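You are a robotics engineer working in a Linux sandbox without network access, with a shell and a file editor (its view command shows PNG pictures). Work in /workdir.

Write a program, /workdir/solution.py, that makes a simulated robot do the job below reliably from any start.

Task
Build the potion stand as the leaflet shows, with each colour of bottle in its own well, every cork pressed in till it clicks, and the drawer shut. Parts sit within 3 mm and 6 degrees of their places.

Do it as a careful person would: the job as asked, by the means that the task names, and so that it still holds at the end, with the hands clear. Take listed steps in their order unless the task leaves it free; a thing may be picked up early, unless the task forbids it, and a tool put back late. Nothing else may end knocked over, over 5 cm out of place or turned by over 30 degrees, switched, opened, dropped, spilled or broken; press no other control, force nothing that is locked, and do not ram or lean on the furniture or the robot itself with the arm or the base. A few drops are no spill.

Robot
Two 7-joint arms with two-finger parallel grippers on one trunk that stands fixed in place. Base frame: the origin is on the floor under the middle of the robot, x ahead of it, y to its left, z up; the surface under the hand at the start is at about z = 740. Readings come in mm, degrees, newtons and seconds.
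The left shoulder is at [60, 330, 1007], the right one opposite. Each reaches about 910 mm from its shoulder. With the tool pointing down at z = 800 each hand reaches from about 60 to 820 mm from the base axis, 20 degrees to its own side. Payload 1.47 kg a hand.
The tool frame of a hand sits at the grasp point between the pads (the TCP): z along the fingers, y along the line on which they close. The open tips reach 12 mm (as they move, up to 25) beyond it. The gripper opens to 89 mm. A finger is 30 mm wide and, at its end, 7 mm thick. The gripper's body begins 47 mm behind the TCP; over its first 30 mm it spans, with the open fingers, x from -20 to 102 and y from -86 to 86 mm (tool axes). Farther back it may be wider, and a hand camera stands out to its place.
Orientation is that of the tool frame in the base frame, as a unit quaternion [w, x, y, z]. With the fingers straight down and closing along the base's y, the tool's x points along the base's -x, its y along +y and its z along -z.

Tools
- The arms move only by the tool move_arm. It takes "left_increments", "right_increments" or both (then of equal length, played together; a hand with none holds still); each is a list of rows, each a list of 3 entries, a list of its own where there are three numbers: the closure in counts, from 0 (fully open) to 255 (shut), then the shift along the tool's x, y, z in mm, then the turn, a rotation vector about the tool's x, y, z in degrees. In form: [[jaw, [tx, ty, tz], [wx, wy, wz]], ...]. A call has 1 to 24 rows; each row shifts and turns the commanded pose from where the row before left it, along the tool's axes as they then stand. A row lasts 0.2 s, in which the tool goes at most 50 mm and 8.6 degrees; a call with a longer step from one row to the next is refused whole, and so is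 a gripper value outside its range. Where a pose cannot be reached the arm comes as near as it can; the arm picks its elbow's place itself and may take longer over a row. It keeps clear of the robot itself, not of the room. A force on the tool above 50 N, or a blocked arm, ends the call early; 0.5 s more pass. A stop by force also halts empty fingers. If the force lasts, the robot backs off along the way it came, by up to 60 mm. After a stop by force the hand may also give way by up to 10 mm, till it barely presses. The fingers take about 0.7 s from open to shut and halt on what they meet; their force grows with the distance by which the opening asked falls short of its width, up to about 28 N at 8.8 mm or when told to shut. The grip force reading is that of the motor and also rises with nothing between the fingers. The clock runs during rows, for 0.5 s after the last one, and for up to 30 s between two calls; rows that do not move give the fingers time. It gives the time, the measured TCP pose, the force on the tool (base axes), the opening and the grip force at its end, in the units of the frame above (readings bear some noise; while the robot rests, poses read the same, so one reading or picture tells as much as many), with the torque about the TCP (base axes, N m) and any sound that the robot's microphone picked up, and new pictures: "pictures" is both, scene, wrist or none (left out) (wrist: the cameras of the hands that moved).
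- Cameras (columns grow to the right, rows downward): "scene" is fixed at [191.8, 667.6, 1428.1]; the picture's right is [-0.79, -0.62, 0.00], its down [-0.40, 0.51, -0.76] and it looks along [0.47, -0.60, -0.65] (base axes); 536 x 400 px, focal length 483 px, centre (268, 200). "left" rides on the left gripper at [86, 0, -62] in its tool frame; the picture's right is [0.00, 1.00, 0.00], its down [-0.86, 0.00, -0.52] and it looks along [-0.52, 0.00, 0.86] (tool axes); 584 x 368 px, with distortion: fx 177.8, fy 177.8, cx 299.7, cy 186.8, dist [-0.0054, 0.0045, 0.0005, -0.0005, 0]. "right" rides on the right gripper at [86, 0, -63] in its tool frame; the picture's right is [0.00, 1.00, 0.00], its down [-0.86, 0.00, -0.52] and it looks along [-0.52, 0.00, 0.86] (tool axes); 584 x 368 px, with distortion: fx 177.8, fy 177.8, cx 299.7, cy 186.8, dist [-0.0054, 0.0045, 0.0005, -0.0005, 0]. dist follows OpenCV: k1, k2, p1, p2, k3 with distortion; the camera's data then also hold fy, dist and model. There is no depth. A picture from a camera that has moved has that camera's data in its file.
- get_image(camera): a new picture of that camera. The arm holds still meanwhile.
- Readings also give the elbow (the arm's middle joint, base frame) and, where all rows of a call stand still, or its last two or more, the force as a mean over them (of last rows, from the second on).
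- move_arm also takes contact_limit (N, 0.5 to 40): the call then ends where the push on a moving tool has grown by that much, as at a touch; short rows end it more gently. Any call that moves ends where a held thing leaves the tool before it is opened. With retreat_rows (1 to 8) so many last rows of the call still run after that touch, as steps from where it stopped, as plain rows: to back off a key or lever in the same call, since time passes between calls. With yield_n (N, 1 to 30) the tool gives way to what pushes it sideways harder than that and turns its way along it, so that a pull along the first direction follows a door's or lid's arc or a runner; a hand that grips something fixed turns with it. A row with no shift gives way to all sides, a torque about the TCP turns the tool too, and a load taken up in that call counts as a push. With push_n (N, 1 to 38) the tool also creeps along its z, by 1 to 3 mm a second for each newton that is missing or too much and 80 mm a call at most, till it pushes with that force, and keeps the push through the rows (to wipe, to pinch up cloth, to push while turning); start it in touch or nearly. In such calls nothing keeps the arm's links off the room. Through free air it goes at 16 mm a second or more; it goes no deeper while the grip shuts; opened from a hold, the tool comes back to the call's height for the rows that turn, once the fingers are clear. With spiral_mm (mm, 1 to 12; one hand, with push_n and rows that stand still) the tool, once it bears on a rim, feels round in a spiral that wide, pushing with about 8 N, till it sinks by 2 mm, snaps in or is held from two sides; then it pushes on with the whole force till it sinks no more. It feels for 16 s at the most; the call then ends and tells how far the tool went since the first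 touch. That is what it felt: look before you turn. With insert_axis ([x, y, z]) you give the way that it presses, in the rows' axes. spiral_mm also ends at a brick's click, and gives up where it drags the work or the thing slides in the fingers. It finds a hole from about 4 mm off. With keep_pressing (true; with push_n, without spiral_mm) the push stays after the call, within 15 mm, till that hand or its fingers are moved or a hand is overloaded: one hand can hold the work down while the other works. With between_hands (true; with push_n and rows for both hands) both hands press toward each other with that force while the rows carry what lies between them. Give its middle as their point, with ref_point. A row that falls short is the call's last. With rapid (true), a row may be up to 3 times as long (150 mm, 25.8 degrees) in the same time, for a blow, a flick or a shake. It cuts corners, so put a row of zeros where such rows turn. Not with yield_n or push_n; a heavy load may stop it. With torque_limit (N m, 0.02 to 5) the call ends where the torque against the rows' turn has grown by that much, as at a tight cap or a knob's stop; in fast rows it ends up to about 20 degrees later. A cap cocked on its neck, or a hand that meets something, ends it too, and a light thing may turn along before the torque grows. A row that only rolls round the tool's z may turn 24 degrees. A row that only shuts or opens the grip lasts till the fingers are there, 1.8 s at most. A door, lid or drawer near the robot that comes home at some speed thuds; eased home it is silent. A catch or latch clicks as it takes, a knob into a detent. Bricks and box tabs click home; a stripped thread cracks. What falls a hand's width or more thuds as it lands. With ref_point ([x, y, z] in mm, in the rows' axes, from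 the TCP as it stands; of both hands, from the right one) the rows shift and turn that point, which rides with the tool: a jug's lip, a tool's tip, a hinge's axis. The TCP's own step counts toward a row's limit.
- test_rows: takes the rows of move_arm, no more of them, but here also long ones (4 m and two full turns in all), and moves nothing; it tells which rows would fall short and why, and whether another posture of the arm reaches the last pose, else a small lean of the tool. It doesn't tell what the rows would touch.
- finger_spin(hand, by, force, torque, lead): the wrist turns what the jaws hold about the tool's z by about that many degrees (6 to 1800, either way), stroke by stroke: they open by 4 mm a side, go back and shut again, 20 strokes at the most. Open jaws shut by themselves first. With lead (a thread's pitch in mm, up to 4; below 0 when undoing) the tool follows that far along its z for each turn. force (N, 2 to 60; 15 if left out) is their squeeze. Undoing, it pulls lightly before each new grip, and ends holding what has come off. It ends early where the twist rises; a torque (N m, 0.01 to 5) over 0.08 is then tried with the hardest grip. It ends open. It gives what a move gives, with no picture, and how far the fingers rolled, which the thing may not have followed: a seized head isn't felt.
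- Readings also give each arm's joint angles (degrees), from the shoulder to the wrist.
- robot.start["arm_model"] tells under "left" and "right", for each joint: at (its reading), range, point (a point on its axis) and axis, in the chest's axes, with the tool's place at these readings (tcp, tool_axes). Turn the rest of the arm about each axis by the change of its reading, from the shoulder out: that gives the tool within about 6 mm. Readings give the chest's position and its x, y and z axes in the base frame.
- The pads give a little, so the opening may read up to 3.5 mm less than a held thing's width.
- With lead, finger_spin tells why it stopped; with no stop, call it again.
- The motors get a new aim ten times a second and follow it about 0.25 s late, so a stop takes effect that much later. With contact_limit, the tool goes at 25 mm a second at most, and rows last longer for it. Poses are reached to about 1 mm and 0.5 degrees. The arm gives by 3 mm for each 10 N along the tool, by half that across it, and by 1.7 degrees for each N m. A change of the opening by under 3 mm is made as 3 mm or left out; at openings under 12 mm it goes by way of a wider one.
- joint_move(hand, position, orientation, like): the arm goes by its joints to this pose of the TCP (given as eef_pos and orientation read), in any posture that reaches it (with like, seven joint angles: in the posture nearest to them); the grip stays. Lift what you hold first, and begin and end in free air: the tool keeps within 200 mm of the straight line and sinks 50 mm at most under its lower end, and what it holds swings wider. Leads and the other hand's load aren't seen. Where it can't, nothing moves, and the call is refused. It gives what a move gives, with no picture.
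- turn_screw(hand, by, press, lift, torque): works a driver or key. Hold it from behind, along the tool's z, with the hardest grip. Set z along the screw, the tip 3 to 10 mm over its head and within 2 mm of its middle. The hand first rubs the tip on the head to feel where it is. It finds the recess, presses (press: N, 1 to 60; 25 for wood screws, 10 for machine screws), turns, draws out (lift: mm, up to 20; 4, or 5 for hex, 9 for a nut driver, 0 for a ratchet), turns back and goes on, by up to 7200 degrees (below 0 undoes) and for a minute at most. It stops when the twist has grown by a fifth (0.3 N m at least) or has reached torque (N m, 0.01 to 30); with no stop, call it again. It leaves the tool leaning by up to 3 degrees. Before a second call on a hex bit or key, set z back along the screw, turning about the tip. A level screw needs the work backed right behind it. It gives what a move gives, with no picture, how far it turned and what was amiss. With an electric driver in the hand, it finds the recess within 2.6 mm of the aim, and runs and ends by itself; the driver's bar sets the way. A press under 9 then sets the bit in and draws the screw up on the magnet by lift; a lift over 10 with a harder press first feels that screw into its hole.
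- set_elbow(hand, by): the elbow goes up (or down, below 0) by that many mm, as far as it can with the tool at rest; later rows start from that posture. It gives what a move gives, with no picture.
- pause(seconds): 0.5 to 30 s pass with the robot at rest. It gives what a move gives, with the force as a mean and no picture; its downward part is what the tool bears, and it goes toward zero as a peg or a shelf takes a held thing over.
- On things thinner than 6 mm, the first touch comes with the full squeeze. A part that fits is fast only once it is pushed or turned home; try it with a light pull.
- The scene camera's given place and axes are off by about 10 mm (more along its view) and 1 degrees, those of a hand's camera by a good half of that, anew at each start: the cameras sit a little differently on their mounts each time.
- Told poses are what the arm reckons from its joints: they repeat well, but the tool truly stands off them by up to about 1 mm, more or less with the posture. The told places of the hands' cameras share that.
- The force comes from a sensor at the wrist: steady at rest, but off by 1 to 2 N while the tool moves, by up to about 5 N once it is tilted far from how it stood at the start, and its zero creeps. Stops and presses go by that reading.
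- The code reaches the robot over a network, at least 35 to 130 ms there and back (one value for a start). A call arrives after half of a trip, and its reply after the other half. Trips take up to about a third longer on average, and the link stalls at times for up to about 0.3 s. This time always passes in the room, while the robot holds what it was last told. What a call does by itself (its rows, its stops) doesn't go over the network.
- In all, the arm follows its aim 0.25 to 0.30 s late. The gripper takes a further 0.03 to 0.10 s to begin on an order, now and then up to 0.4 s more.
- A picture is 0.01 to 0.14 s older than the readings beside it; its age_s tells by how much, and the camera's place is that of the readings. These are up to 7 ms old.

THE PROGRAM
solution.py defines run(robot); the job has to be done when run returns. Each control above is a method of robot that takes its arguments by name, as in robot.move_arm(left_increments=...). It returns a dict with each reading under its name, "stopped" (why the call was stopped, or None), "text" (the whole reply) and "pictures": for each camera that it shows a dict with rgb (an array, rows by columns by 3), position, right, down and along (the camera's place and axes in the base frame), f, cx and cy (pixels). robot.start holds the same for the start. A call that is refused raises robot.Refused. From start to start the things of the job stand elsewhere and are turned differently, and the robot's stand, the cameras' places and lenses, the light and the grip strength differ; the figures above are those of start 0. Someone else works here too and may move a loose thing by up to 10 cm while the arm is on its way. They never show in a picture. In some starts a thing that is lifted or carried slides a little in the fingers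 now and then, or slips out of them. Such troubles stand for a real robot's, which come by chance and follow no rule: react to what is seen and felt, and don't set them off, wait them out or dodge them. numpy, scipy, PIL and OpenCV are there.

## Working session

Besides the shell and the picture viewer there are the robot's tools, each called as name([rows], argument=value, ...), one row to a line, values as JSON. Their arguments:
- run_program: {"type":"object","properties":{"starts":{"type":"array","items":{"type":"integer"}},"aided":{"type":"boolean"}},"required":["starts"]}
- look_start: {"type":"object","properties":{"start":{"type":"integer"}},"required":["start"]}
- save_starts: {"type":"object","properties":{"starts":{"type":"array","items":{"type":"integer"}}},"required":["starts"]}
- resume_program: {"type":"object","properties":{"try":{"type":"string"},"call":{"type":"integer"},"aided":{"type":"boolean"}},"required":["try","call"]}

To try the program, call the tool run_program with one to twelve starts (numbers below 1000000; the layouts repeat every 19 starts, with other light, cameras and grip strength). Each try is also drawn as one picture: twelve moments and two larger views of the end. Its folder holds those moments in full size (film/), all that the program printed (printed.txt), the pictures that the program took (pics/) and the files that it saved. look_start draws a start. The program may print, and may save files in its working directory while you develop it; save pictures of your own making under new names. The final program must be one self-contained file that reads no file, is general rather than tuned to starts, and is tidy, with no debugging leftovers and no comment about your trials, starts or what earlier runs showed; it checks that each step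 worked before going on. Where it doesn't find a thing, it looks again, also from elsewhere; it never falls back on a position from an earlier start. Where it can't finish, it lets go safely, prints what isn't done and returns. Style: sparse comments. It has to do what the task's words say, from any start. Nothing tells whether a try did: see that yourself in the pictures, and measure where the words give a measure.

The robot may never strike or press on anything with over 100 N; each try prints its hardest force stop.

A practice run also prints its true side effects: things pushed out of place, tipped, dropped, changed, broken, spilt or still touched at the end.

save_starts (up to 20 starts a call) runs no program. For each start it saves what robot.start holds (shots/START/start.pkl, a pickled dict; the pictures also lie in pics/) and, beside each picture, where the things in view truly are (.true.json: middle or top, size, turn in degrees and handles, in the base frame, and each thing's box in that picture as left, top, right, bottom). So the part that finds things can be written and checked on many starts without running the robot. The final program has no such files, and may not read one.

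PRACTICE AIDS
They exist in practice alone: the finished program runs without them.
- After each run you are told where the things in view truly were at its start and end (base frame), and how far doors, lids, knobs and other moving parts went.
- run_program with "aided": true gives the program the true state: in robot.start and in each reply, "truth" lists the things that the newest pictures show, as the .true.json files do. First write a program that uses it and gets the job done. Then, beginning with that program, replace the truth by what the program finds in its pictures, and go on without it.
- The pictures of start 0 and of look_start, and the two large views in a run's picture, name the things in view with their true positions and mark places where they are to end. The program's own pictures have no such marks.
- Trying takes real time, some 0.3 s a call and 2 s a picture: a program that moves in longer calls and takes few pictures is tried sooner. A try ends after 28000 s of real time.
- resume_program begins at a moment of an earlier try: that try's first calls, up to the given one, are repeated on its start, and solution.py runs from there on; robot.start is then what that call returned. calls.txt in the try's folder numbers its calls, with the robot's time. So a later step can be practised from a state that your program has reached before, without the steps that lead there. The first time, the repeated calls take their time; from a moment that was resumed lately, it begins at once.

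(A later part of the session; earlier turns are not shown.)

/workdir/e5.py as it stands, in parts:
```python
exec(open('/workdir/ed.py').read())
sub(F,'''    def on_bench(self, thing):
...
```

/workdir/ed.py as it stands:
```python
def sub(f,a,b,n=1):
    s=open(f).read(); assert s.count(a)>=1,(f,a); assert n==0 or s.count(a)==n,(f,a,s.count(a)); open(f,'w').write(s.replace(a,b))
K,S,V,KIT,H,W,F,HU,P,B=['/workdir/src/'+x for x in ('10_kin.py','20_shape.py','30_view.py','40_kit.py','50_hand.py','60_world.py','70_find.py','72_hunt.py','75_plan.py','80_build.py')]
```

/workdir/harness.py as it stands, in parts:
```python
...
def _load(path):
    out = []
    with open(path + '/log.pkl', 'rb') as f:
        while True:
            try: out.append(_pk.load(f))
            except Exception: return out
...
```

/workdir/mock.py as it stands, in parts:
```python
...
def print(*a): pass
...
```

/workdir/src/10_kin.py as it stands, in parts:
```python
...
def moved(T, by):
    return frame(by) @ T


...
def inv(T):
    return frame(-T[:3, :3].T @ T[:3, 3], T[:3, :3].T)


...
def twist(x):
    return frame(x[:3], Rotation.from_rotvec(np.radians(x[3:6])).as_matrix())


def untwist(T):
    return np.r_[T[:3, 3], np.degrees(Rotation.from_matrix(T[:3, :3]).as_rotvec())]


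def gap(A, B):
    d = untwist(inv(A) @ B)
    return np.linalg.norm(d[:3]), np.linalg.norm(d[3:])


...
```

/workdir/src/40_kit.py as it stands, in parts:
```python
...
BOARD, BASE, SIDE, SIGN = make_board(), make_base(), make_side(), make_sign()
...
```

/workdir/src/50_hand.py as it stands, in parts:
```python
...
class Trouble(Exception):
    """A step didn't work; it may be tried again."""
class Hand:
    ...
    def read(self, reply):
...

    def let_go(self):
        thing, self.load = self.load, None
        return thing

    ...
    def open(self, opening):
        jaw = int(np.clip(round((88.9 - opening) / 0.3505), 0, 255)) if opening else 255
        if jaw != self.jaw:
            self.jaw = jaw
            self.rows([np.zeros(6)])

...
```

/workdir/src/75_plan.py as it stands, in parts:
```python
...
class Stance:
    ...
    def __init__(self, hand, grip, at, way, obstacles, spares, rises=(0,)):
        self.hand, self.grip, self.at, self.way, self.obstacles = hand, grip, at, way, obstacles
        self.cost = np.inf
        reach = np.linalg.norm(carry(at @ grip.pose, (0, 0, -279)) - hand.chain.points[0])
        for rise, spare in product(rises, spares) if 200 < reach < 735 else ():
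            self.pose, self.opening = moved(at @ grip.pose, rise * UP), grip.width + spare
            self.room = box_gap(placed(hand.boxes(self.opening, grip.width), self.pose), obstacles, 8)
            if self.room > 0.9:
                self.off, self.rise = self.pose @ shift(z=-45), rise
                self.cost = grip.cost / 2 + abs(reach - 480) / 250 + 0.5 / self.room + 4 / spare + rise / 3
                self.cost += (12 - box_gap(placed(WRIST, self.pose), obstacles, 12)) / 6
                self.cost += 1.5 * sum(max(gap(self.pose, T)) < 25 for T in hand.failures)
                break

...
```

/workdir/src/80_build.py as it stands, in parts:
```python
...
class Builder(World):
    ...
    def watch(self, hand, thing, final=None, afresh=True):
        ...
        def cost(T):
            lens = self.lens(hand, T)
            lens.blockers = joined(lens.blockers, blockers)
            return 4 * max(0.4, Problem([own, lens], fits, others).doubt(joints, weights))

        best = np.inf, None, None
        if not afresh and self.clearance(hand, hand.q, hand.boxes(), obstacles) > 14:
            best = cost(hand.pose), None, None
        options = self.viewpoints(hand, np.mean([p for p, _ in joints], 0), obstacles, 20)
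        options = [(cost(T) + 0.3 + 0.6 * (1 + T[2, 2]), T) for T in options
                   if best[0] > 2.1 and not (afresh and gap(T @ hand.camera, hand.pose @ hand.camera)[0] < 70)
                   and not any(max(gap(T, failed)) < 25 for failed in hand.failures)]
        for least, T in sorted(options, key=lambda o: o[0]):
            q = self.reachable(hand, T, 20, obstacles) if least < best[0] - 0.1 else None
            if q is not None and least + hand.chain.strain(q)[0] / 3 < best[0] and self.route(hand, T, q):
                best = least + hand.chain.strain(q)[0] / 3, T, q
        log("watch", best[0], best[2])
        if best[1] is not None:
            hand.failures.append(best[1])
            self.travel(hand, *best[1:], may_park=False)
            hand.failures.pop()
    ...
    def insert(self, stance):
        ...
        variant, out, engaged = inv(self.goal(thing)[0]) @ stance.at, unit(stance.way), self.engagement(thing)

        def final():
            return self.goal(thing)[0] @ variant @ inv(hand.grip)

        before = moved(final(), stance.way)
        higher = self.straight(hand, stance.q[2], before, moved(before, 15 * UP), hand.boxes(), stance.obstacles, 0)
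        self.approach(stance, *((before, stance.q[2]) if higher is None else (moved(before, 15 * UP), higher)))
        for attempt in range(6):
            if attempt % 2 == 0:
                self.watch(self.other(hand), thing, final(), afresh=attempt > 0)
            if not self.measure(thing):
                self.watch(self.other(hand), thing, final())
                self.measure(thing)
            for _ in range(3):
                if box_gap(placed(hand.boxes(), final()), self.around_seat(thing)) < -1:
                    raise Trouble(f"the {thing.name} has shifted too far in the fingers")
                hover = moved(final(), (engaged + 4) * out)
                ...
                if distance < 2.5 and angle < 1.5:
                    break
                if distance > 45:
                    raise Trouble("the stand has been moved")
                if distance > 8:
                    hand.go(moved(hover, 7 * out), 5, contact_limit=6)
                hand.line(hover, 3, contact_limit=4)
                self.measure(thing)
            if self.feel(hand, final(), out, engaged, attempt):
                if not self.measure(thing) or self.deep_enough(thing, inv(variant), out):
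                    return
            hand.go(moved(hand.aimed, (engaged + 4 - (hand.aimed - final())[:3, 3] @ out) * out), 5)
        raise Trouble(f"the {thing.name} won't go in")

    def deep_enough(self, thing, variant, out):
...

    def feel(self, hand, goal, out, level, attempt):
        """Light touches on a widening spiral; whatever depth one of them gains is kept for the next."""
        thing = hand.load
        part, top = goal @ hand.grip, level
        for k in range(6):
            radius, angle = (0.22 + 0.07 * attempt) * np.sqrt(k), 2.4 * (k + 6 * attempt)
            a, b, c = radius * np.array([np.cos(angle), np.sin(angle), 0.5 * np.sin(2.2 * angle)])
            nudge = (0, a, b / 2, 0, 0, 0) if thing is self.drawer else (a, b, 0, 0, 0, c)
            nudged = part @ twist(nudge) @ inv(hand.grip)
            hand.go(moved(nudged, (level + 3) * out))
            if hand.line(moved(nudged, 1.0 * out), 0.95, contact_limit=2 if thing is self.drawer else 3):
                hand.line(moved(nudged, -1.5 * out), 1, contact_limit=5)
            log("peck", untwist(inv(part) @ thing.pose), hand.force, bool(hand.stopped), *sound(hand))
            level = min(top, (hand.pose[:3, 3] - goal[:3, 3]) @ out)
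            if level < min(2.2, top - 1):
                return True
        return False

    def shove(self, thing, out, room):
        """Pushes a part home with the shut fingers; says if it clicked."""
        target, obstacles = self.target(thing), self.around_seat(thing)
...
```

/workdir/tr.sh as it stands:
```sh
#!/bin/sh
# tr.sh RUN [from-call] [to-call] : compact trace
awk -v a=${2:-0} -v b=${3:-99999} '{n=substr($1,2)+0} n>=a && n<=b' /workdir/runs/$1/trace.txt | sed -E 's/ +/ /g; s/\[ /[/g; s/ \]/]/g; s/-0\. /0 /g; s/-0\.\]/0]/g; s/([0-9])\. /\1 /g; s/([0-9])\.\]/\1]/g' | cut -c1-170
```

```bash
cd /workdir && cat t31.py; rm -f v/a.png; OMP_NUM_THREADS=1 python t31.py 030_start47 3 419 490; ./tr.sh 026_start33 0 2000 | awk '/pick drawer/{f=1} /pushed/{f=0} f' | grep -v "part \[" | cut -c1-120
```

```text
exec(open('d.py').read())
run=sys.argv[1]; ims=[]
for n in map(int,sys.argv[3:]):
    b,th,V=at(run,n,'post','measure')
    for v in V:
        items=[(th.shape,th.pose)]+[(h.shape,h.pose) for h in th.hosts]
        ims.append(label(draw(v,items,scale=int(sys.argv[2]),others=b.solids([th,*th.hosts]),pad=22),n))
pack(ims,1500)
[312 457s] pick drawer r tilt0 az-64 cam0.0 room6.9 +16
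[318 468s] confirm 0.81 288 [-0.2 1.4 -0.3 1 0.5 0.4]
[321 473s] closed 3.9 3.8 [0.2 0.1 1 -0.1 0.1 -0.1] [0.1 0 0.4]
[322 474s] insert r tilt0 az-70 cam0.0 room2.1 +9
[325 479s] roam right False False
[325 479s] roam right True 4
[332 492s] watch 4.09 [-5.8 19 0 111.1 38.6 64.1 -123.6]
[337 498s] measure 0.75 1058 0.72 298 [0.3 0.2 0.3 -0.1 -0.1 -0.2] [-0.1 -0.5 0.4 -0.6 1.5 0.1]
[341 501s] measure 0.75 941 0.72 279 [0.1 0.4 0.3 -0.1 -0.1 -0.3] [0.2 0.2 0 0 -0.1 0]
[343 505s] peck [-18.7 0.2 -0.1 0.2 -0.1 0.1] [-0.2 -0.4 0.3] True
[345 507s] peck [-18.6 0.1 0 0 0.2 0.1] [-0.1 0.1 0.1] True
[347 510s] peck [-18.7 0.1 -0.4 0 0.2 0.1] [-0.3 -0.3 0.3] True
[349 513s] peck [-18 0 0.2 -0.2 0.2 -0.1] [0 -0.2 0.2] True
[351 516s] peck [-15.1 -0.8 0.2 0.2 -0.1 -0.1] [0.3 0 0.1] True
[353 519s] peck [-10.5 0.8 0.1 0.2 -0.1 -0.1] [0.4 -0.1 0] True
[356 520s] measure 0.73 989 0.84 326 [5.6 1.5 0.4 -0.1 0 -3.2] [-3.8 0.4 0.5 -0.1 0.5 0]
[359 523s] measure 0.74 942 0.83 317 [0.2 0.4 0.3 -0.1 0 -0.3] [0 -0.3 0.1 0.1 0.1 0.2]
[362 531s] peck [2 -1.4 -0.1 -0.2 -0.1 0.1] [0.2 0.1 0.2] False
[364 531s] measure 0.74 765 0.84 174 [0.4 0.1 0.3 -0.1 0 -0.1] [-0.2 0 -0.2 -0.1 0 -0.2]
[364 531s] short [-1.4 -1.7]
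[366 534s] shove r tilt35 az-1 cam0.6 room8.0 +2
```

View /workdir/v/a.png

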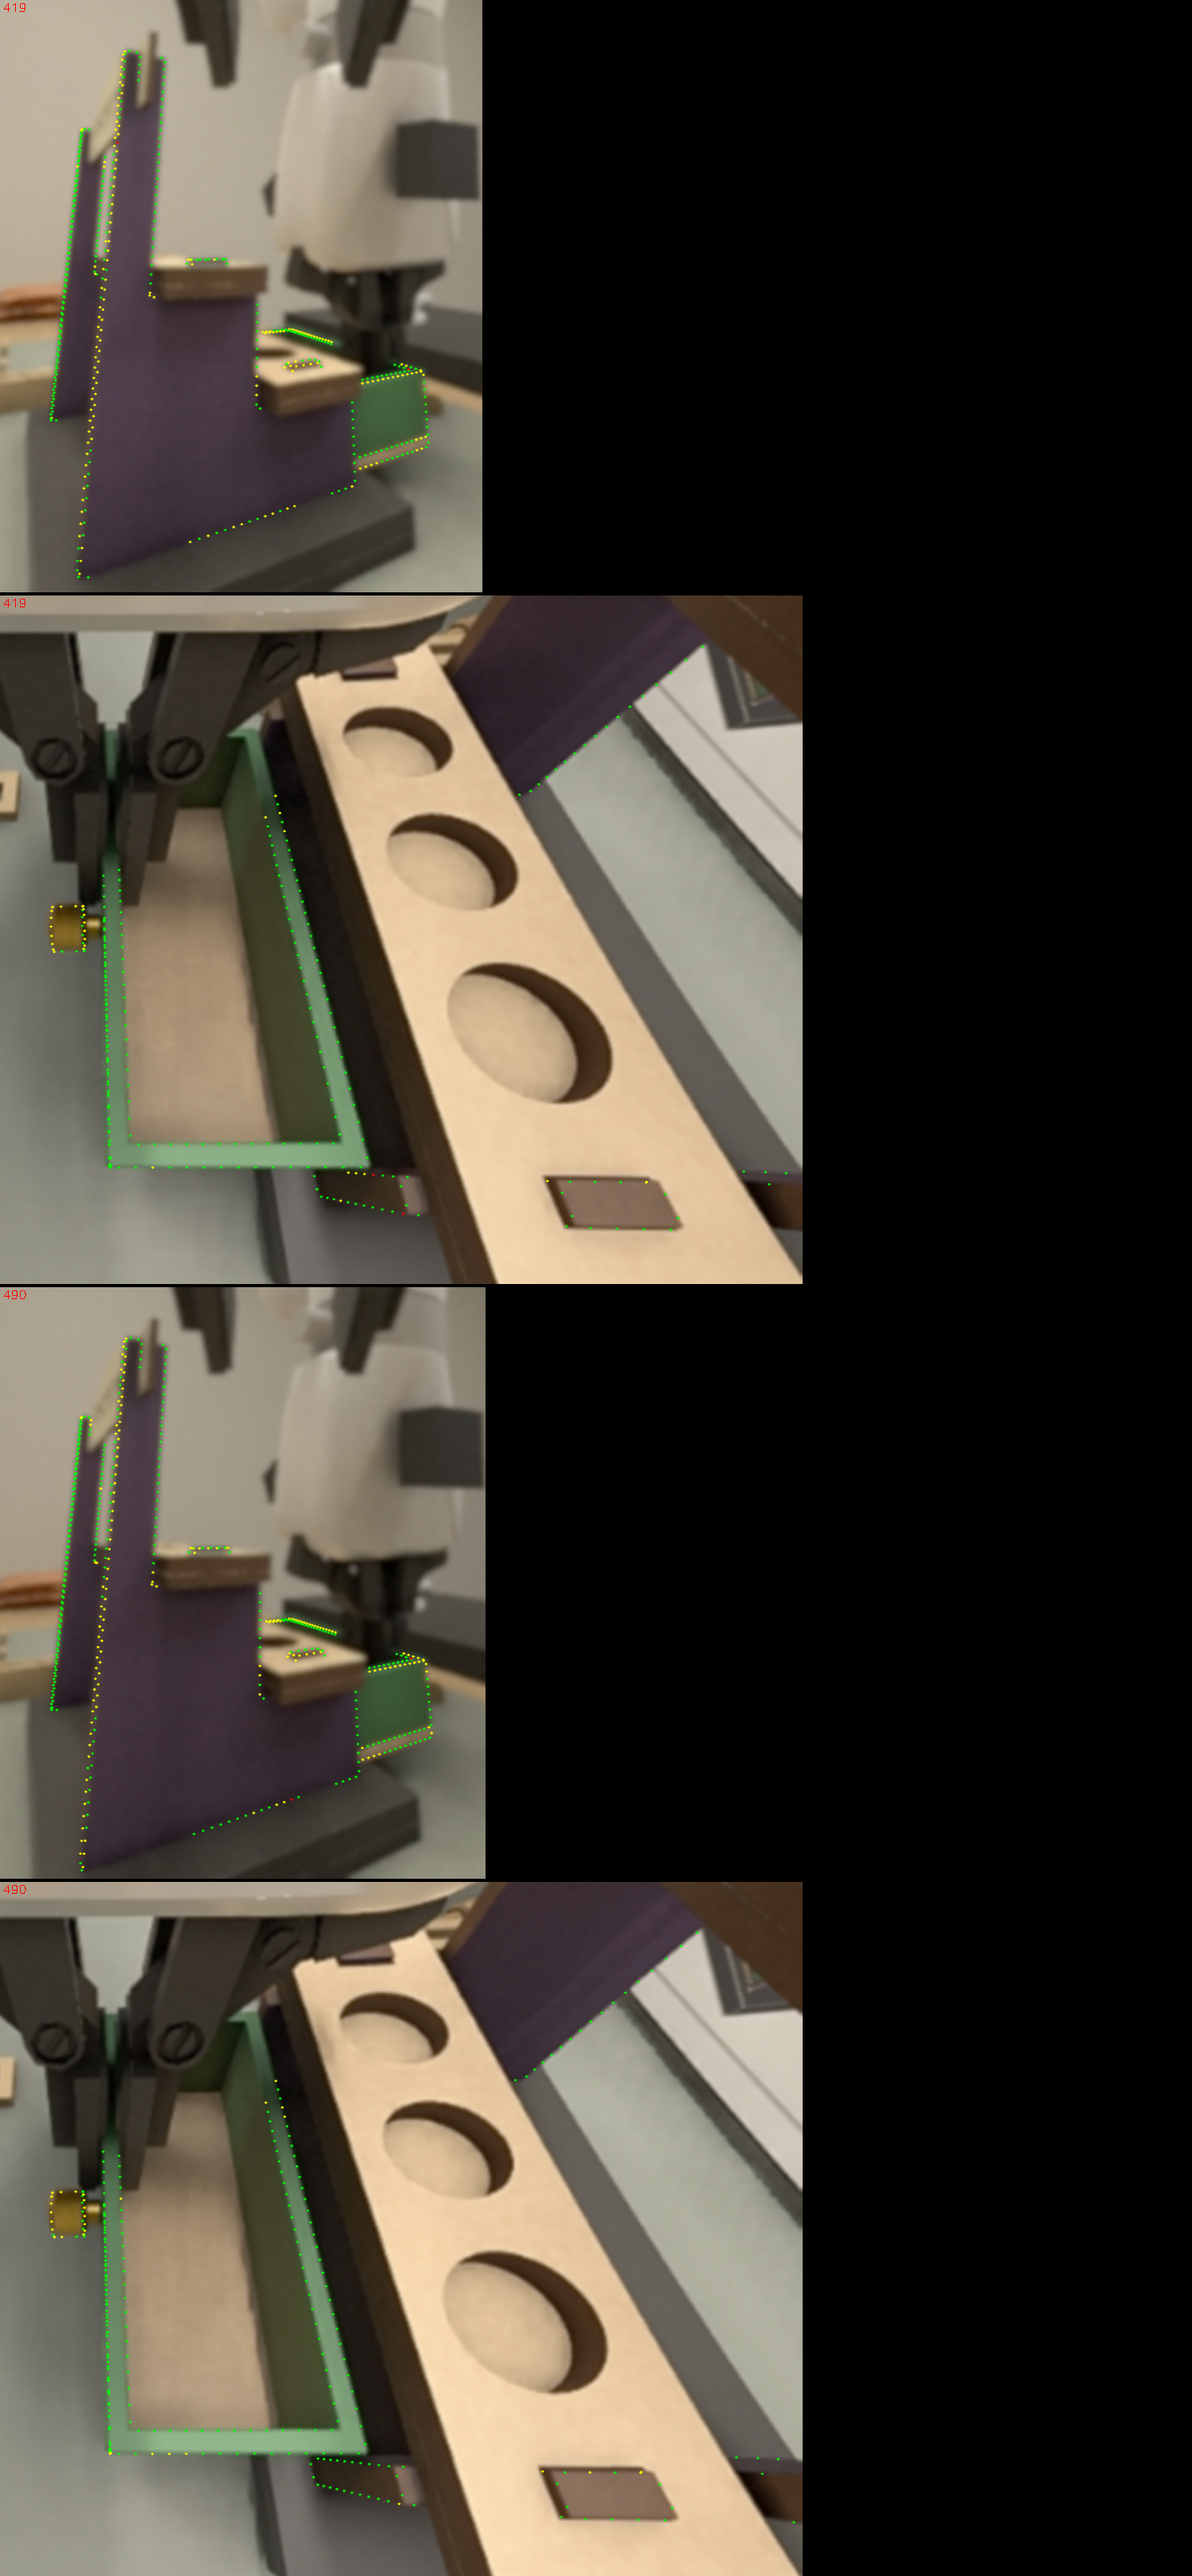

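```bash
cd /workdir && cat > t70.py <<'EOF'
import re,glob,numpy as np,collections
num=lambda s:np.array([float(x) for x in s.split()])
cnt=collections.defaultdict(list); rows=[]
for p in sorted(glob.glob('runs/02[5679]_*')+glob.glob('runs/03*')):
    name=None; seq=[]; idle=None
    for l in open(p+'/trace.txt'):
        m=re.search(r'\] pick (.*?) [lr] tilt',l)
        if m: name=m.group(1)
        if '] insert' in l: seq=[]
        m=re.search(r'peck \[(.*?)\] \[(.*?)\] (\w+)',l)
        if m: seq.append((num(m.group(1)),num(m.group(2))))
        if '] short' in l and seq:
            k='cork' if 'cork' in name else name.split()[-1]; cnt[k].append(len(seq))
            if len(seq)>6: print(p[5:],name,len(seq))
for k,v in cnt.items(): print(k,sorted(collections.Counter(v).items()))
EOF
python t70.py
```

```text
026_start22 left side 8
026_start24 right side 16
026_start33 drawer 7
026_start36 right side 7
029_start42 left side 10
029_start44 right side 26
030_start47 right side 8
030_start48 left side 7
030_start53 sign 7
side [(1, 37), (2, 15), (3, 6), (4, 4), (5, 8), (7, 2), (8, 2), (10, 1), (16, 1), (26, 1)]
shelf [(1, 75), (2, 1)]
sign [(1, 32), (2, 4), (6, 1), (7, 1)]
drawer [(1, 35), (2, 1), (7, 1)]
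bottle [(1, 168), (2, 5), (3, 4), (4, 3), (5, 2)]
cork [(1, 155)]
```

```bash
cd /workdir && for r in "029_start44 right" "026_start24 right" "029_start42 left"; do set -- $r; echo $r; ./tr.sh $1 0 400 | awk "/pick $2 side/{f=1} /sits/{f=0} f" | grep -E "peck|measure|watch|short" | cut -d' ' -f3- | cut -c1-90; done
```

```text
029_start44 right
watch 2.18 [19.3 36.9 0 78.3 35.6 75.4 -23.3]
measure 0.78 763 0.7 256 [-1 0.1 0.3 0 0 0.1] [1.1 0 0.1 0.4 0 0.1]
measure 0.78 690 0.61 263 [-0.4 -0.1 0.3 0 0 0.1] [-0.6 -0.1 0.1 0.5 0.2 0.3]
peck [-0.1 0 7.5 0.1 0.1 0.2] [-0.4 -0.9 0.1] True
peck [-0.4 0.2 7.4 0.1 0.1 0.2] [-0.3 -0.6 0.1] True
peck [-0.6 0.4 7.4 0.1 0.1 -0.4] [-0.6 -0.7 -0.1] True
peck [1.1 -0.1 7.7 -0.1 -0.3 0.1] [-0.5 -0.6 -0.1] True
peck [-0.6 0.6 7.3 0.1 0.1 0.2] [-0.3 -0.5 -0.1] True
peck [0 -0.4 7.6 0.1 0.1 0.2] [-0.6 -0.5 0.1] True
measure 0.76 696 0.63 260 [-0.3 0 0.3 0 0 0] [-0.3 0.3 -0.3 0.1 0 -0.1]
peck [-0.6 0.2 7.7 -0.1 0.1 0.3] [-0.7 -0.5 0.3] True
peck [-0.8 0.4 7.7 -0.1 0.1 -0.2] [-0.7 -0.6 0.1] True
peck [0.3 0.1 7.5 -0.1 0.1 -0.2] [-0.3 -0.6 0.1] True
peck [0.1 0.1 8 -0.3 -0.3 -0.3] [-0.5 -0.3 0.3] True
peck [0.5 -0.8 7.4 -0.3 -0.3 0.2] [-0.4 -0.8 0.3] True
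peck [0.4 0.3 8 -0.1 0.1 0.3] [-0.6 -0.7 0.1] True
watch 2.3 [9.4 50.9 0 69 50.1 87.9 -35.7]
measure 0.81 890 0.65 318 [-0.1 -0.4 0.2 0 0 0.1] [-0.3 -0.3 -0.1 0.1 0.2 -0.1]
peck [0.6 0.7 8 0.1 -0.3 0.2] [-0.5 -0.8 0.4] True
peck [0.1 -0.3 8.3 -0.2 0.3 0.1] [-0.9 -0.8 0.2] True
peck [-0.8 0.7 8.1 -0.2 0.2 -0.3] [-1.1 -0.7 0.3] True
peck [-0.1 -0.2 8 -0.2 0.2 -0.3] [-0.7 -0.5 0.1] True
peck [0.3 1.2 8.1 0.4 0.1 0.3] [-0.7 -0.6 0.2] True
peck [-1.2 -0.2 7.9 -0.2 0.2 0.2] [-0.8 -0.7 0.2] True
measure 0.81 912 0.66 328 [0 0 0.2 0 0 0] [0.5 -0.2 0.4 -0.3 -0.1 0.1]
peck [-0.5 0.1 7.3 0.1 0.1 0.2] [-0.6 -0.6 0.1] True
peck [-0.3 1.1 7.4 0.1 0 -0.3] [-0.8 -0.9 0] True
peck [-0.9 -0.3 7.4 0.1 0 -0.3] [-0.5 -0.8 0] True
peck [0.4 0.4 7.3 0.1 0 -0.3] [-0.3 -0.6 0.4] True
peck [-0.1 0.4 7.5 -0.1 -0.4 0.3] [-0.4 -0.8 0.6] True
peck [0.5 -0.6 7.1 -0.1 -0.4 0.3] [-0.4 -0.7 0] True
watch 2.11 [19.3 36.7 0 78.6 35.6 75.3 -23.3]
measure 0.78 699 0.66 259 [-0.2 0.3 0.3 0 0 0] [-0.2 0.3 -0.8 -0.2 0 0]
peck [0.1 0.3 8.4 -0.1 0.2 0.3] [-0.6 -0.6 0.1] True
peck [-0.4 -0.5 0.8 -0.2 0.1 -0.3] [-0.2 -0.9 0.3] True
measure 0.79 640 0.66 228 [-0.2 0.2 0.3 0 0 0] [0.4 0 0.4 -0.4 -0.2 -0.1]
short [0.2 0.3]
measure 0.74 715 0.72 359 [-0.2 0.1 0.1 0 0 0] [0.1 0 0.3 0 -0.2 0.2]
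026_start24 right
watch 2.25 [8.1 15.3 0 109.6 33.8 73 -37.2]
measure 0.71 855 0.65 206 [-1.2 0.7 1.3 0 -0.1 0.2] [2.8 -0.1 1.2 0.7 -0.1 0.4]
measure 0.81 812 0.7 204 [-1.1 -0.2 0.5 0 0 -0.1] [-2.5 0.4 -1.9 -0.1 -0.2 -0.3]
measure 0.81 802 0.68 217 [-0.4 0 0.5 0 0 0.1] [0 -0.3 0.5 0.6 0.1 0.2]
peck [0.2 0.5 8 0.2 0.1 0.1] [1 0.5 0.9] True
peck [0 0.4 7.7 0.3 -0.2 0.1] [0.9 0.6 0.8] True
peck [0 -0.6 7.9 0 0.1 -0.3] [1.2 0.9 0.6] True
peck [0.5 0.4 8.1 0 -0.1 -0.3] [1.2 0.3 0.9] True
peck [-0.7 0.3 7.8 0 -0.1 0.3] [1.1 0.9 0.7] True
peck [0.7 -0.6 7.8 -0.1 -0.1 0.2] [1.1 0.5 0.9] True
measure 0.79 806 0.69 260 [-0.4 -0.2 0.5 0 0 0.1] [0.2 -0.2 -0.3 0.2 0.1 0.2]
peck [0.3 0.2 8 -0.1 0 0.1] [1.1 0.8 1.2] True
peck [-0.1 -0.4 8 -0.2 0 -0.1] [1.3 0.8 0.6] True
peck [0.4 0.7 8 0 0 0] [1 0.5 1.1] True
peck [-0.4 0.4 7.9 0 0 0] [0.6 1 0.8] True
peck [0 -0.7 7.8 0 0 0] [1 0.8 0.9] True
peck [0.1 1.1 7.9 -0.1 0 0.5] [0.9 0.5 0.9] True
watch 2.17 [10.7 -2.4 0 143.8 59.5 35.7 -110.2]
measure 0.83 785 0.74 176 [0.2 0 0.3 0 0 0] [-0.6 0.3 0.5 -0.9 -0.2 -0.4]
peck [0.4 0.5 8.1 0.2 0 0.1] [1.2 0.5 0.7] True
peck [0.3 -0.1 7.1 0 0 -0.4] [0.6 -0.1 0.1] True
peck [-0.3 0.8 7.9 0 -0.1 -0.4] [1 0.7 0.8] True
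peck [0.2 -0.4 0.2 0 -0.1 -0.4] [0 -0.2 4.1] False
measure 0.84 756 0.78 114 [-0.1 0 0.3 0 0 0] [-0.1 0.2 -0.4 -0.1 0 -0.2]
short [0.5 0.6]
measure 0.86 793 0.81 272 [0 0 0.3 0 0 0] [0.2 -0.2 0.1 0 0.1 -0.2]
029_start42 left
watch 2.18 [14.7 38.8 0 74.6 34.3 79.2 -25.7]
measure 0.77 525 0.76 238 [0.8 0 0.4 0 0.1 0] [1.3 0.1 -0.3 -0.3 0.2 0.3]
measure 0.75 491 0.69 234 [0.2 0.1 0.4 0 0 0.1] [-0.1 0.2 0.3 -0.1 -0.1 0]
peck [-0.1 0.1 6.5 0.1 0.1 0] [0 0.7 0.3] True
peck [-0.1 0.1 6.5 0.1 0.1 0] [0 0.5 0.5] True
peck [0.3 -0.1 7 0.1 -0.1 0] [0.1 0.8 0.2] True
peck [0.4 -0.5 6.9 -0.4 -0.1 0] [0.3 0.1 0.5] True
peck [-0.4 0.2 5.6 0.2 0.1 0] [0.1 0.4 -0.1] True
peck [0.6 -0.7 7 0.2 -0.1 0] [0 0.3 0.5] True
measure 0.75 491 0.72 233 [0.1 0.1 0.5 0 0.1 0] [-0.3 0 -0.3 0 -0.1 0]
peck [0.7 -0.6 7.1 -0.3 -0.3 -0.1] [0 0.4 0.2] True
peck [-0.6 0.1 6.4 0.2 0.1 0] [-0.2 0.4 -0.3] True
peck [0.3 -0.3 7.4 -0.2 -0.1 0] [0 0.4 0.3] True
peck [-0.4 0.1 -0.3 -0.1 -0.1 0.1] [-1.6 0.8 3.3] False
measure 0.74 493 0.65 206 [-0.1 -0.1 0.4 0 0 0] [-0.1 -0.1 -0.4 0.5 0 0.4]
short [0.1 0.3]
measure 0.74 478 0.78 356 [0.1 -0.1 0.2 0 0 -0.1] [0.3 0 0.4 0.2 -0.2 0]
```

```bash
cd /workdir && ./tr.sh 030_start48 805 870 | grep -v "part \["| cut -c1-130; echo; ./tr.sh 030_start50 775 840 | grep -v "part \[" | cut -c1-130
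```

```text
[810 1141s] touch [0.7 0 2.2] [-0.1 0.2 1.6] []
[811 1142s] press [0.6 0.1 -0.2] [-0.1 0.1 5] 0
[812 1142s] press [1.3 -0.5 -0.5] [-2 0.7 11] 0
[813 1143s] press [1.5 -1 -0.8] [-2.1 1.9 15.1] 0
[814 1144s] press [1.7 -2.1 -1.9] [-2.9 0.8 17.8] 1
[815 1145s] press [1.8 -2.6 -2] [-3.4 0.7 21.8] 1
[819 1150s] pick cork of the blue bottle l tilt0 az160 cam0.0 room1.9 +16
[824 1155s] confirm 0.7 44 [-0.4 0.3 0 0 0 -1.3]
[827 1159s] closed 14.4 14.6 [0.2 -0.6 -0.4 0 0.1 0.1] [-0.1 0.1 0.8]
[828 1161s] insert l tilt90 az21 cam-1.0 room3.5 +9
[833 1169s] watch 2.65 [4.9 48.2 0 80.9 48.2 84.6 -135.2]
[840 1178s] measure 0.7 1647 0.53 54 [0.7 0.1 0.3 0 0.1 0.1] [-1 -0.2 1.8 0 1.9 -0.2]
[840 1178s] TROUBLE the cork of the blue bottle has shifted too far in the fingers False
[840 1178s] set down l tilt2 az136 cam-0.0 room3.5 +9 [473.3 -113.6 753.6]
[865 1218s] found cork of the blue bottle [472.9 -114 750.7] [-0.7 0.7 0] 0.7
[865 1218s] pick cork of the blue bottle r tilt45 az-44 cam0.7 room0.9 +16
[869 1223s] confirm 0.62 35 [0.1 -0.3 0 0 0 -0.3]

[775 1057s] press [0.7 -0.4 -0.1] [-0.6 0.5 4.4] 0
[776 1058s] press [1.2 -1.1 -0.4] [-1.3 1.3 8.3] 0
[777 1059s] press [1.5 -1.1 -0.4] [-2.3 1.4 12.3] 0
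[778 1060s] press [1.8 -1.4 -1.8] [-1.5 1.1 14.7] 1
[779 1060s] press [2 -1.7 -2] [-2.2 1.3 18.1] 1
[783 1066s] pick cork of the blue bottle l tilt0 az163 cam0.0 room1.6 +16
[788 1070s] confirm 0.75 44 [-0.5 0.3 0 0 0 -1.1]
[791 1074s] closed 14.5 14.6 [-0.1 -0.2 0.2 0 -0.1 -0.1] [0.1 0.1 -0.2]
[792 1076s] insert l tilt90 az2 cam-1.0 room3.7 +9
[797 1084s] watch 2.62 [5.3 49 0 65.7 31.7 82.9 -123.7]
[802 1090s] measure 0.69 1886 0.51 59 [0.6 0.6 0.4 -0.1 0.1 0.2] [-0.6 0.5 0.3 -0.1 0.8 0.7]
[806 1094s] measure 0.66 1687 0.57 47 [0.6 0.1 0.3 -0.1 0.1 0] [-0.3 -0.4 0 0 1 -0.2]
[806 1094s] TROUBLE the cork of the blue bottle has shifted too far in the fingers False
[806 1094s] set down l tilt2 az135 cam-0.0 room1.5 +9 [545.1 -157.7 753.6]
[838 1149s] found cork of the blue bottle [545.7 -157 754.3] [-0.7 0.7 0] 0.72
[838 1149s] pick cork of the blue bottle l tilt45 az-44 cam0.7 room2.4 +16
```

```bash
cd /workdir && cat > e6.py <<'EOF'
exec(open('/workdir/ed.py').read())
sub(H,'''    def let_go(self):''','''    def failed_near(self, pose):
        return sum(max(gap(pose, T)) < 25 for T in self.failures)

    def let_go(self):''')
sub(P,'''1.5 * sum(max(gap(self.pose, T)) < 25 for T in hand.failures)''','''1.5 * hand.failed_near(self.pose)''')
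sub(B,'''        options = [(cost(T) + 0.3 + 0.6 * (1 + T[2, 2]), T) for T in options
                   if best[0] > 2.1 and not (afresh and gap(T @ hand.camera, hand.pose @ hand.camera)[0] < 70)
                   and not any(max(gap(T, failed)) < 25 for failed in hand.failures)]
''','''        options = [(cost(T) + 0.3 + 0.6 * (1 + T[2, 2]), T) for T in options
                   if best[0] > 2.1 and not hand.failed_near(T)
                   and not (afresh and gap(T @ hand.camera, hand.pose @ hand.camera)[0] < 70)]
''')
sub(B,'''        for attempt in range(6):
            if attempt % 2 == 0:''','''        idle = hand.force
        for attempt in range(6):
            if attempt % 2 == 0:''')
sub(B,'''            if self.feel(hand, final(), out, engaged, attempt):''','''            if self.feel(hand, final(), out, engaged, attempt, idle):''')
sub(B,'''        raise Trouble(f"the {thing.name} won't go in")
''','''        hand.seats = thing.shape is SIDE and not hand.failed_near(stance.pose)
        raise Trouble(f"the {thing.name} won't go in")
''')
sub(B,'''    def feel(self, hand, goal, out, level, attempt):
        """Light touches on a widening spiral; whatever depth one of them gains is kept for the next."""
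        thing = hand.load
        part, top = goal @ hand.grip, level
''','''    def feel(self, hand, goal, out, level, attempt, idle):
        """Light touches on a widening spiral. Each keeps the depth gained so far, and gives way to a sideways push."""
        thing, top = hand.load, level
''')
sub(B,'''            nudged = part @ twist(nudge) @ inv(hand.grip)
''','''            nudged = goal @ hand.grip @ twist(nudge) @ inv(hand.grip)
''')
sub(B,'''untwist(inv(part) @ thing.pose), hand.force, bool''','''untwist(inv(self.goal(thing)[0]) @ thing.pose), hand.force - idle, bool''')
sub(B,'''            if level < min(2.2, top - 1):
                return True
''','''            if level < min(2.2, top - 1):
                return True
            aside = np.cross(out, np.cross(hand.force - idle, out))
            if np.linalg.norm(aside) > 1.5:
                goal = moved(goal, np.clip(0.22 * aside, -0.8, 0.8))
''')
EOF
python e6.py; ./mk.sh; OMP_NUM_THREADS=1 python mock.py 9 10 0; sed -n '/def insert/,/def shove/p' src/80_build.py
```

```text
9 L9 36s calls 479 short 0 ev 0 {'set down': 2} ok  
    def insert(self, stance):
        """Lines the held part up by eye, then feels for its seat with light touches."""
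        hand, thing = stance.hand, stance.hand.load
        log("insert", tell(stance))
        variant, out, engaged = inv(self.goal(thing)[0]) @ stance.at, unit(stance.way), self.engagement(thing)

        def final():
            return self.goal(thing)[0] @ variant @ inv(hand.grip)

        before = moved(final(), stance.way)
        higher = self.straight(hand, stance.q[2], before, moved(before, 15 * UP), hand.boxes(), stance.obstacles, 0)
        self.approach(stance, *((before, stance.q[2]) if higher is None else (moved(before, 15 * UP), higher)))
        idle = hand.force
        for attempt in range(6):
            if attempt % 2 == 0:
                self.watch(self.other(hand), thing, final(), afresh=attempt > 0)
            if not self.measure(thing):
                self.watch(self.other(hand), thing, final())
                self.measure(thing)
            for _ in range(3):
                if box_gap(placed(hand.boxes(), final()), self.around_seat(thing)) < -1:
                    raise Trouble(f"the {thing.name} has shifted too far in the fingers")
                hover = moved(final(), (engaged + 4) * out)
                distance, angle = gap(hand.pose, hover)
                if distance < 2.5 and angle < 1.5:
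                    break
                if distance > 45:
                    raise Trouble("the stand has been moved")
                if distance > 8:
                    hand.go(moved(hover, 7 * out), 5, contact_limit=6)
                hand.line(hover, 3, contact_limit=4)
                self.measure(thing)
            if self.feel(hand, final(), out, engaged, attempt, idle):
                if not self.measure(thing) or self.deep_enough(thing, inv(variant), out):
                    return
            hand.go(moved(hand.aimed, (engaged + 4 - (hand.aimed - final())[:3, 3] @ out) * out), 5)
        hand.seats = thing.shape is SIDE and not hand.failed_near(stance.pose)
        raise Trouble(f"the {thing.name} won't go in")

    def deep_enough(self, thing, variant, out):
        short = carry(thing.pose @ variant - self.goal(thing)[0], JOINTS[thing.shape]) @ out
        log("short", short)
        return short.max() < 3

    def feel(self, hand, goal, out, level, attempt, idle):
        """Light touches on a widening spiral. Each keeps the depth gained so far, and gives way to a sideways push."""
        thing, top = hand.load, level
        for k in range(6):
            radius, angle = (0.22 + 0.07 * attempt) * np.sqrt(k), 2.4 * (k + 6 * attempt)
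            a, b, c = radius * np.array([np.cos(angle), np.sin(angle), 0.5 * np.sin(2.2 * angle)])
            nudge = (0, a, b / 2, 0, 0, 0) if thing is self.drawer else (a, b, 0, 0, 0, c)
            nudged = goal @ hand.grip @ twist(nudge) @ inv(hand.grip)
            hand.go(moved(nudged, (level + 3) * out))
            if hand.line(moved(nudged, 1.0 * out), 0.95, contact_limit=2 if thing is self.drawer else 3):
                hand.line(moved(nudged, -1.5 * out), 1, contact_limit=5)
            log("peck", untwist(inv(self.goal(thing)[0]) @ thing.pose), hand.force - idle, bool(hand.stopped), *sound(hand))
            level = min(top, (hand.pose[:3, 3] - goal[:3, 3]) @ out)
            if level < min(2.2, top - 1):
                return True
            aside = np.cross(out, np.cross(hand.force - idle, out))
            if np.linalg.norm(aside) > 1.5:
                goal = moved(goal, np.clip(0.22 * aside, -0.8, 0.8))
        return False

    def shove(self, thing, out, room):
```

```bash
cd /workdir && cat > t71.py <<'EOF'
exec(open('/workdir/d.py').read())
import glob,re
D=[]
for p in sorted(glob.glob('runs/030_*')):
    L=_load(p); tr=open(p+'/trace.txt').read().splitlines(); side=None; idle=None
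    for l in tr:
        n=int(l[1:].split()[0])
        m=re.search(r'\] insert ([lr])',l)
        if m: side={'l':'left','r':'right'}[m.group(1)]; idle=None; first=True
        if side and '] watch' in l and idle is None:
            k=n
            while not (L[k][1].get('hand')==side or side+'_increments' in L[k][1] or L[k][0]=='pause') or isinstance(L[k][2],str): k-=1
            idle=np.array(L[k][2][side+'_wrist_force'])
        if side and idle is not None and '] measure' in l and first:
            first=False; k=n
            while side+'_wrist_force' not in L[k][2]: k-=1
            D.append(np.array(L[k][2][side+'_wrist_force'])-idle)
D=np.array(D); _bi.print(len(D),D.std(0),np.sort(np.linalg.norm(D,axis=1))[::-1][:15])
EOF
python t71.py
```

```text
133 [0.2  0.22 0.22] [0.86 0.77 0.77 0.73 0.7  0.7  0.66 0.64 0.64 0.62 0.6  0.6  0.6  0.59 0.58]
```

View /workdir/runs/030_start47/film.png

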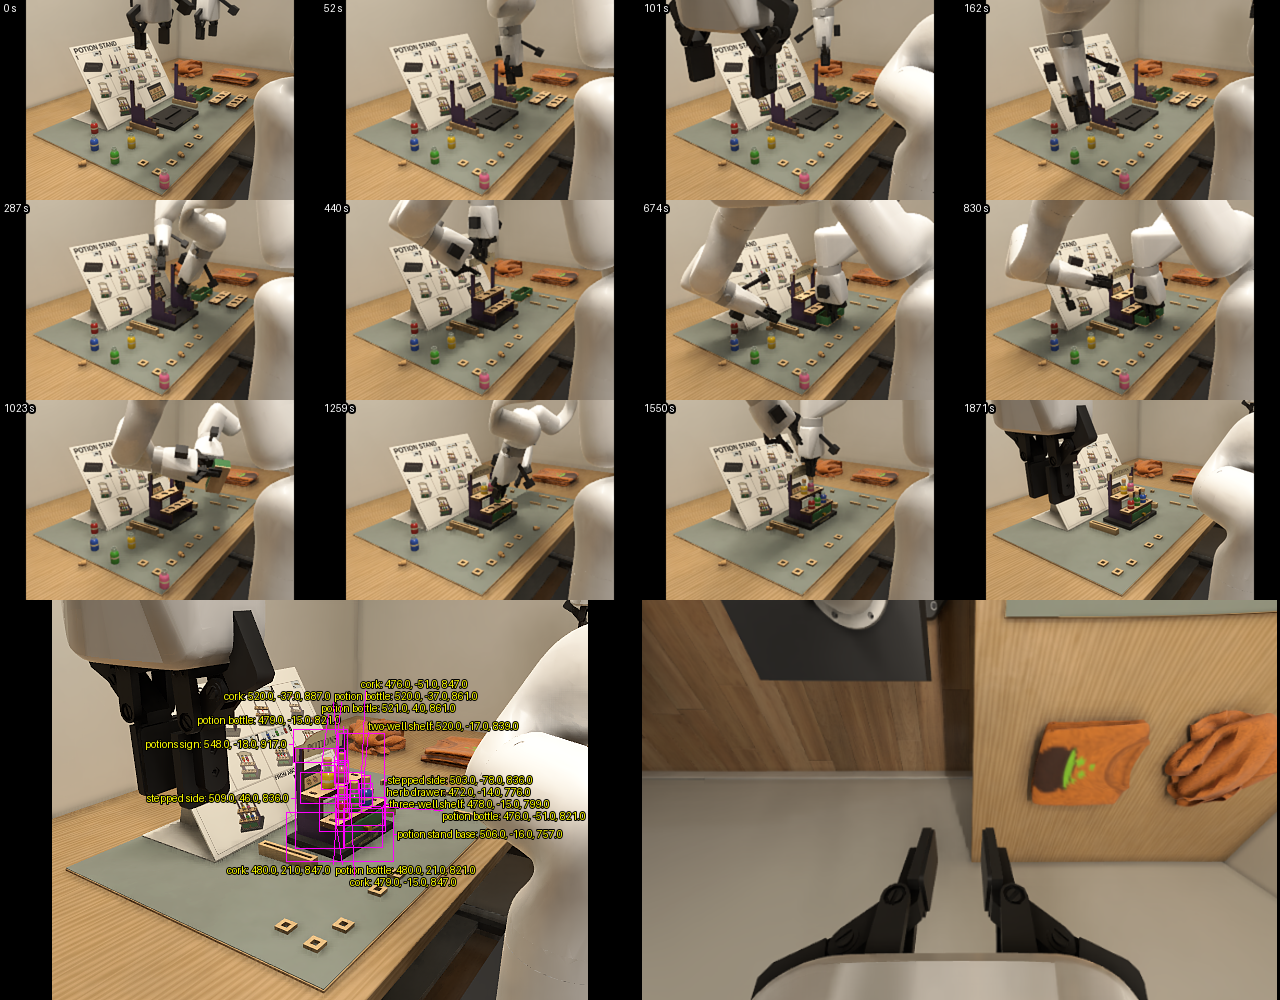

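```bash
cd /workdir && ls && wc -l src/*.py solution.py && cat mk.sh
```

```text
__pycache__
ba.py
cal4.pkl
cal8.pkl
calls.py
d.py
dev.py
devcfg.json
dims.pkl
drops.py
e1.py
e2.py
e3.py
e4.py
e5.py
e6.py
ed.py
f1.py
f2.py
f3.py
f4.py
f5.py
harness.py
hook_off.py
jm.pkl
jm2.pkl
kitp.py
lib0.py
mk.sh
mock.py
mont.py
o1.txt
o2.txt
off.py
pics
raw.py
runs
shots
show.py
solution.py
src
start0
starts.pkl
t1.py
t10.py
t11.py
t12.py
t13.py
t14.py
t15.py
t16.py
t17.py
t18.py
t19.py
t2.py
t20.py
t21.py
t22.py
t23.py
t24.py
t25.py
t26.py
t27.py
t3.py
t30.py
t31.py
t32.py
t33.py
t34.py
t35.py
t36.py
t4.py
t40.py
t41.py
t42.py
t43.py
t44.py
t45.py
t46.py
t47.py
t5.py
t50.py
t51.py
t52.py
t53.py
t54.py
t55.py
t56.py
t57.py
t58.py
t6.py
t60.py
t61.py
t62.py
t63.py
t64.py
t65.py
t66.py
t67.py
t68.py
t69.py
t7.py
t70.py
t71.py
t8.py
t9.py
tr.sh
unused.py
v
x0.py
   148 src/10_kin.py
   137 src/20_shape.py
   228 src/30_view.py
   144 src/40_kit.py
   170 src/50_hand.py
   250 src/60_world.py
   184 src/70_find.py
   127 src/72_hunt.py
   191 src/75_plan.py
   696 src/80_build.py
  2367 solution.py
  4642 total
#!/bin/sh
cd /workdir; if [ "$1" = final ]; then cat src/*.py | grep -v -E '^ *log\(|# DEV' > solution.py; else cat src/*.py harness.py > solution.py; [ -n "$1" ] && echo "{\"try\":\"$1\",\"call\":$2}" > devcfg.json; fi; python -m py_compile solution.py
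```

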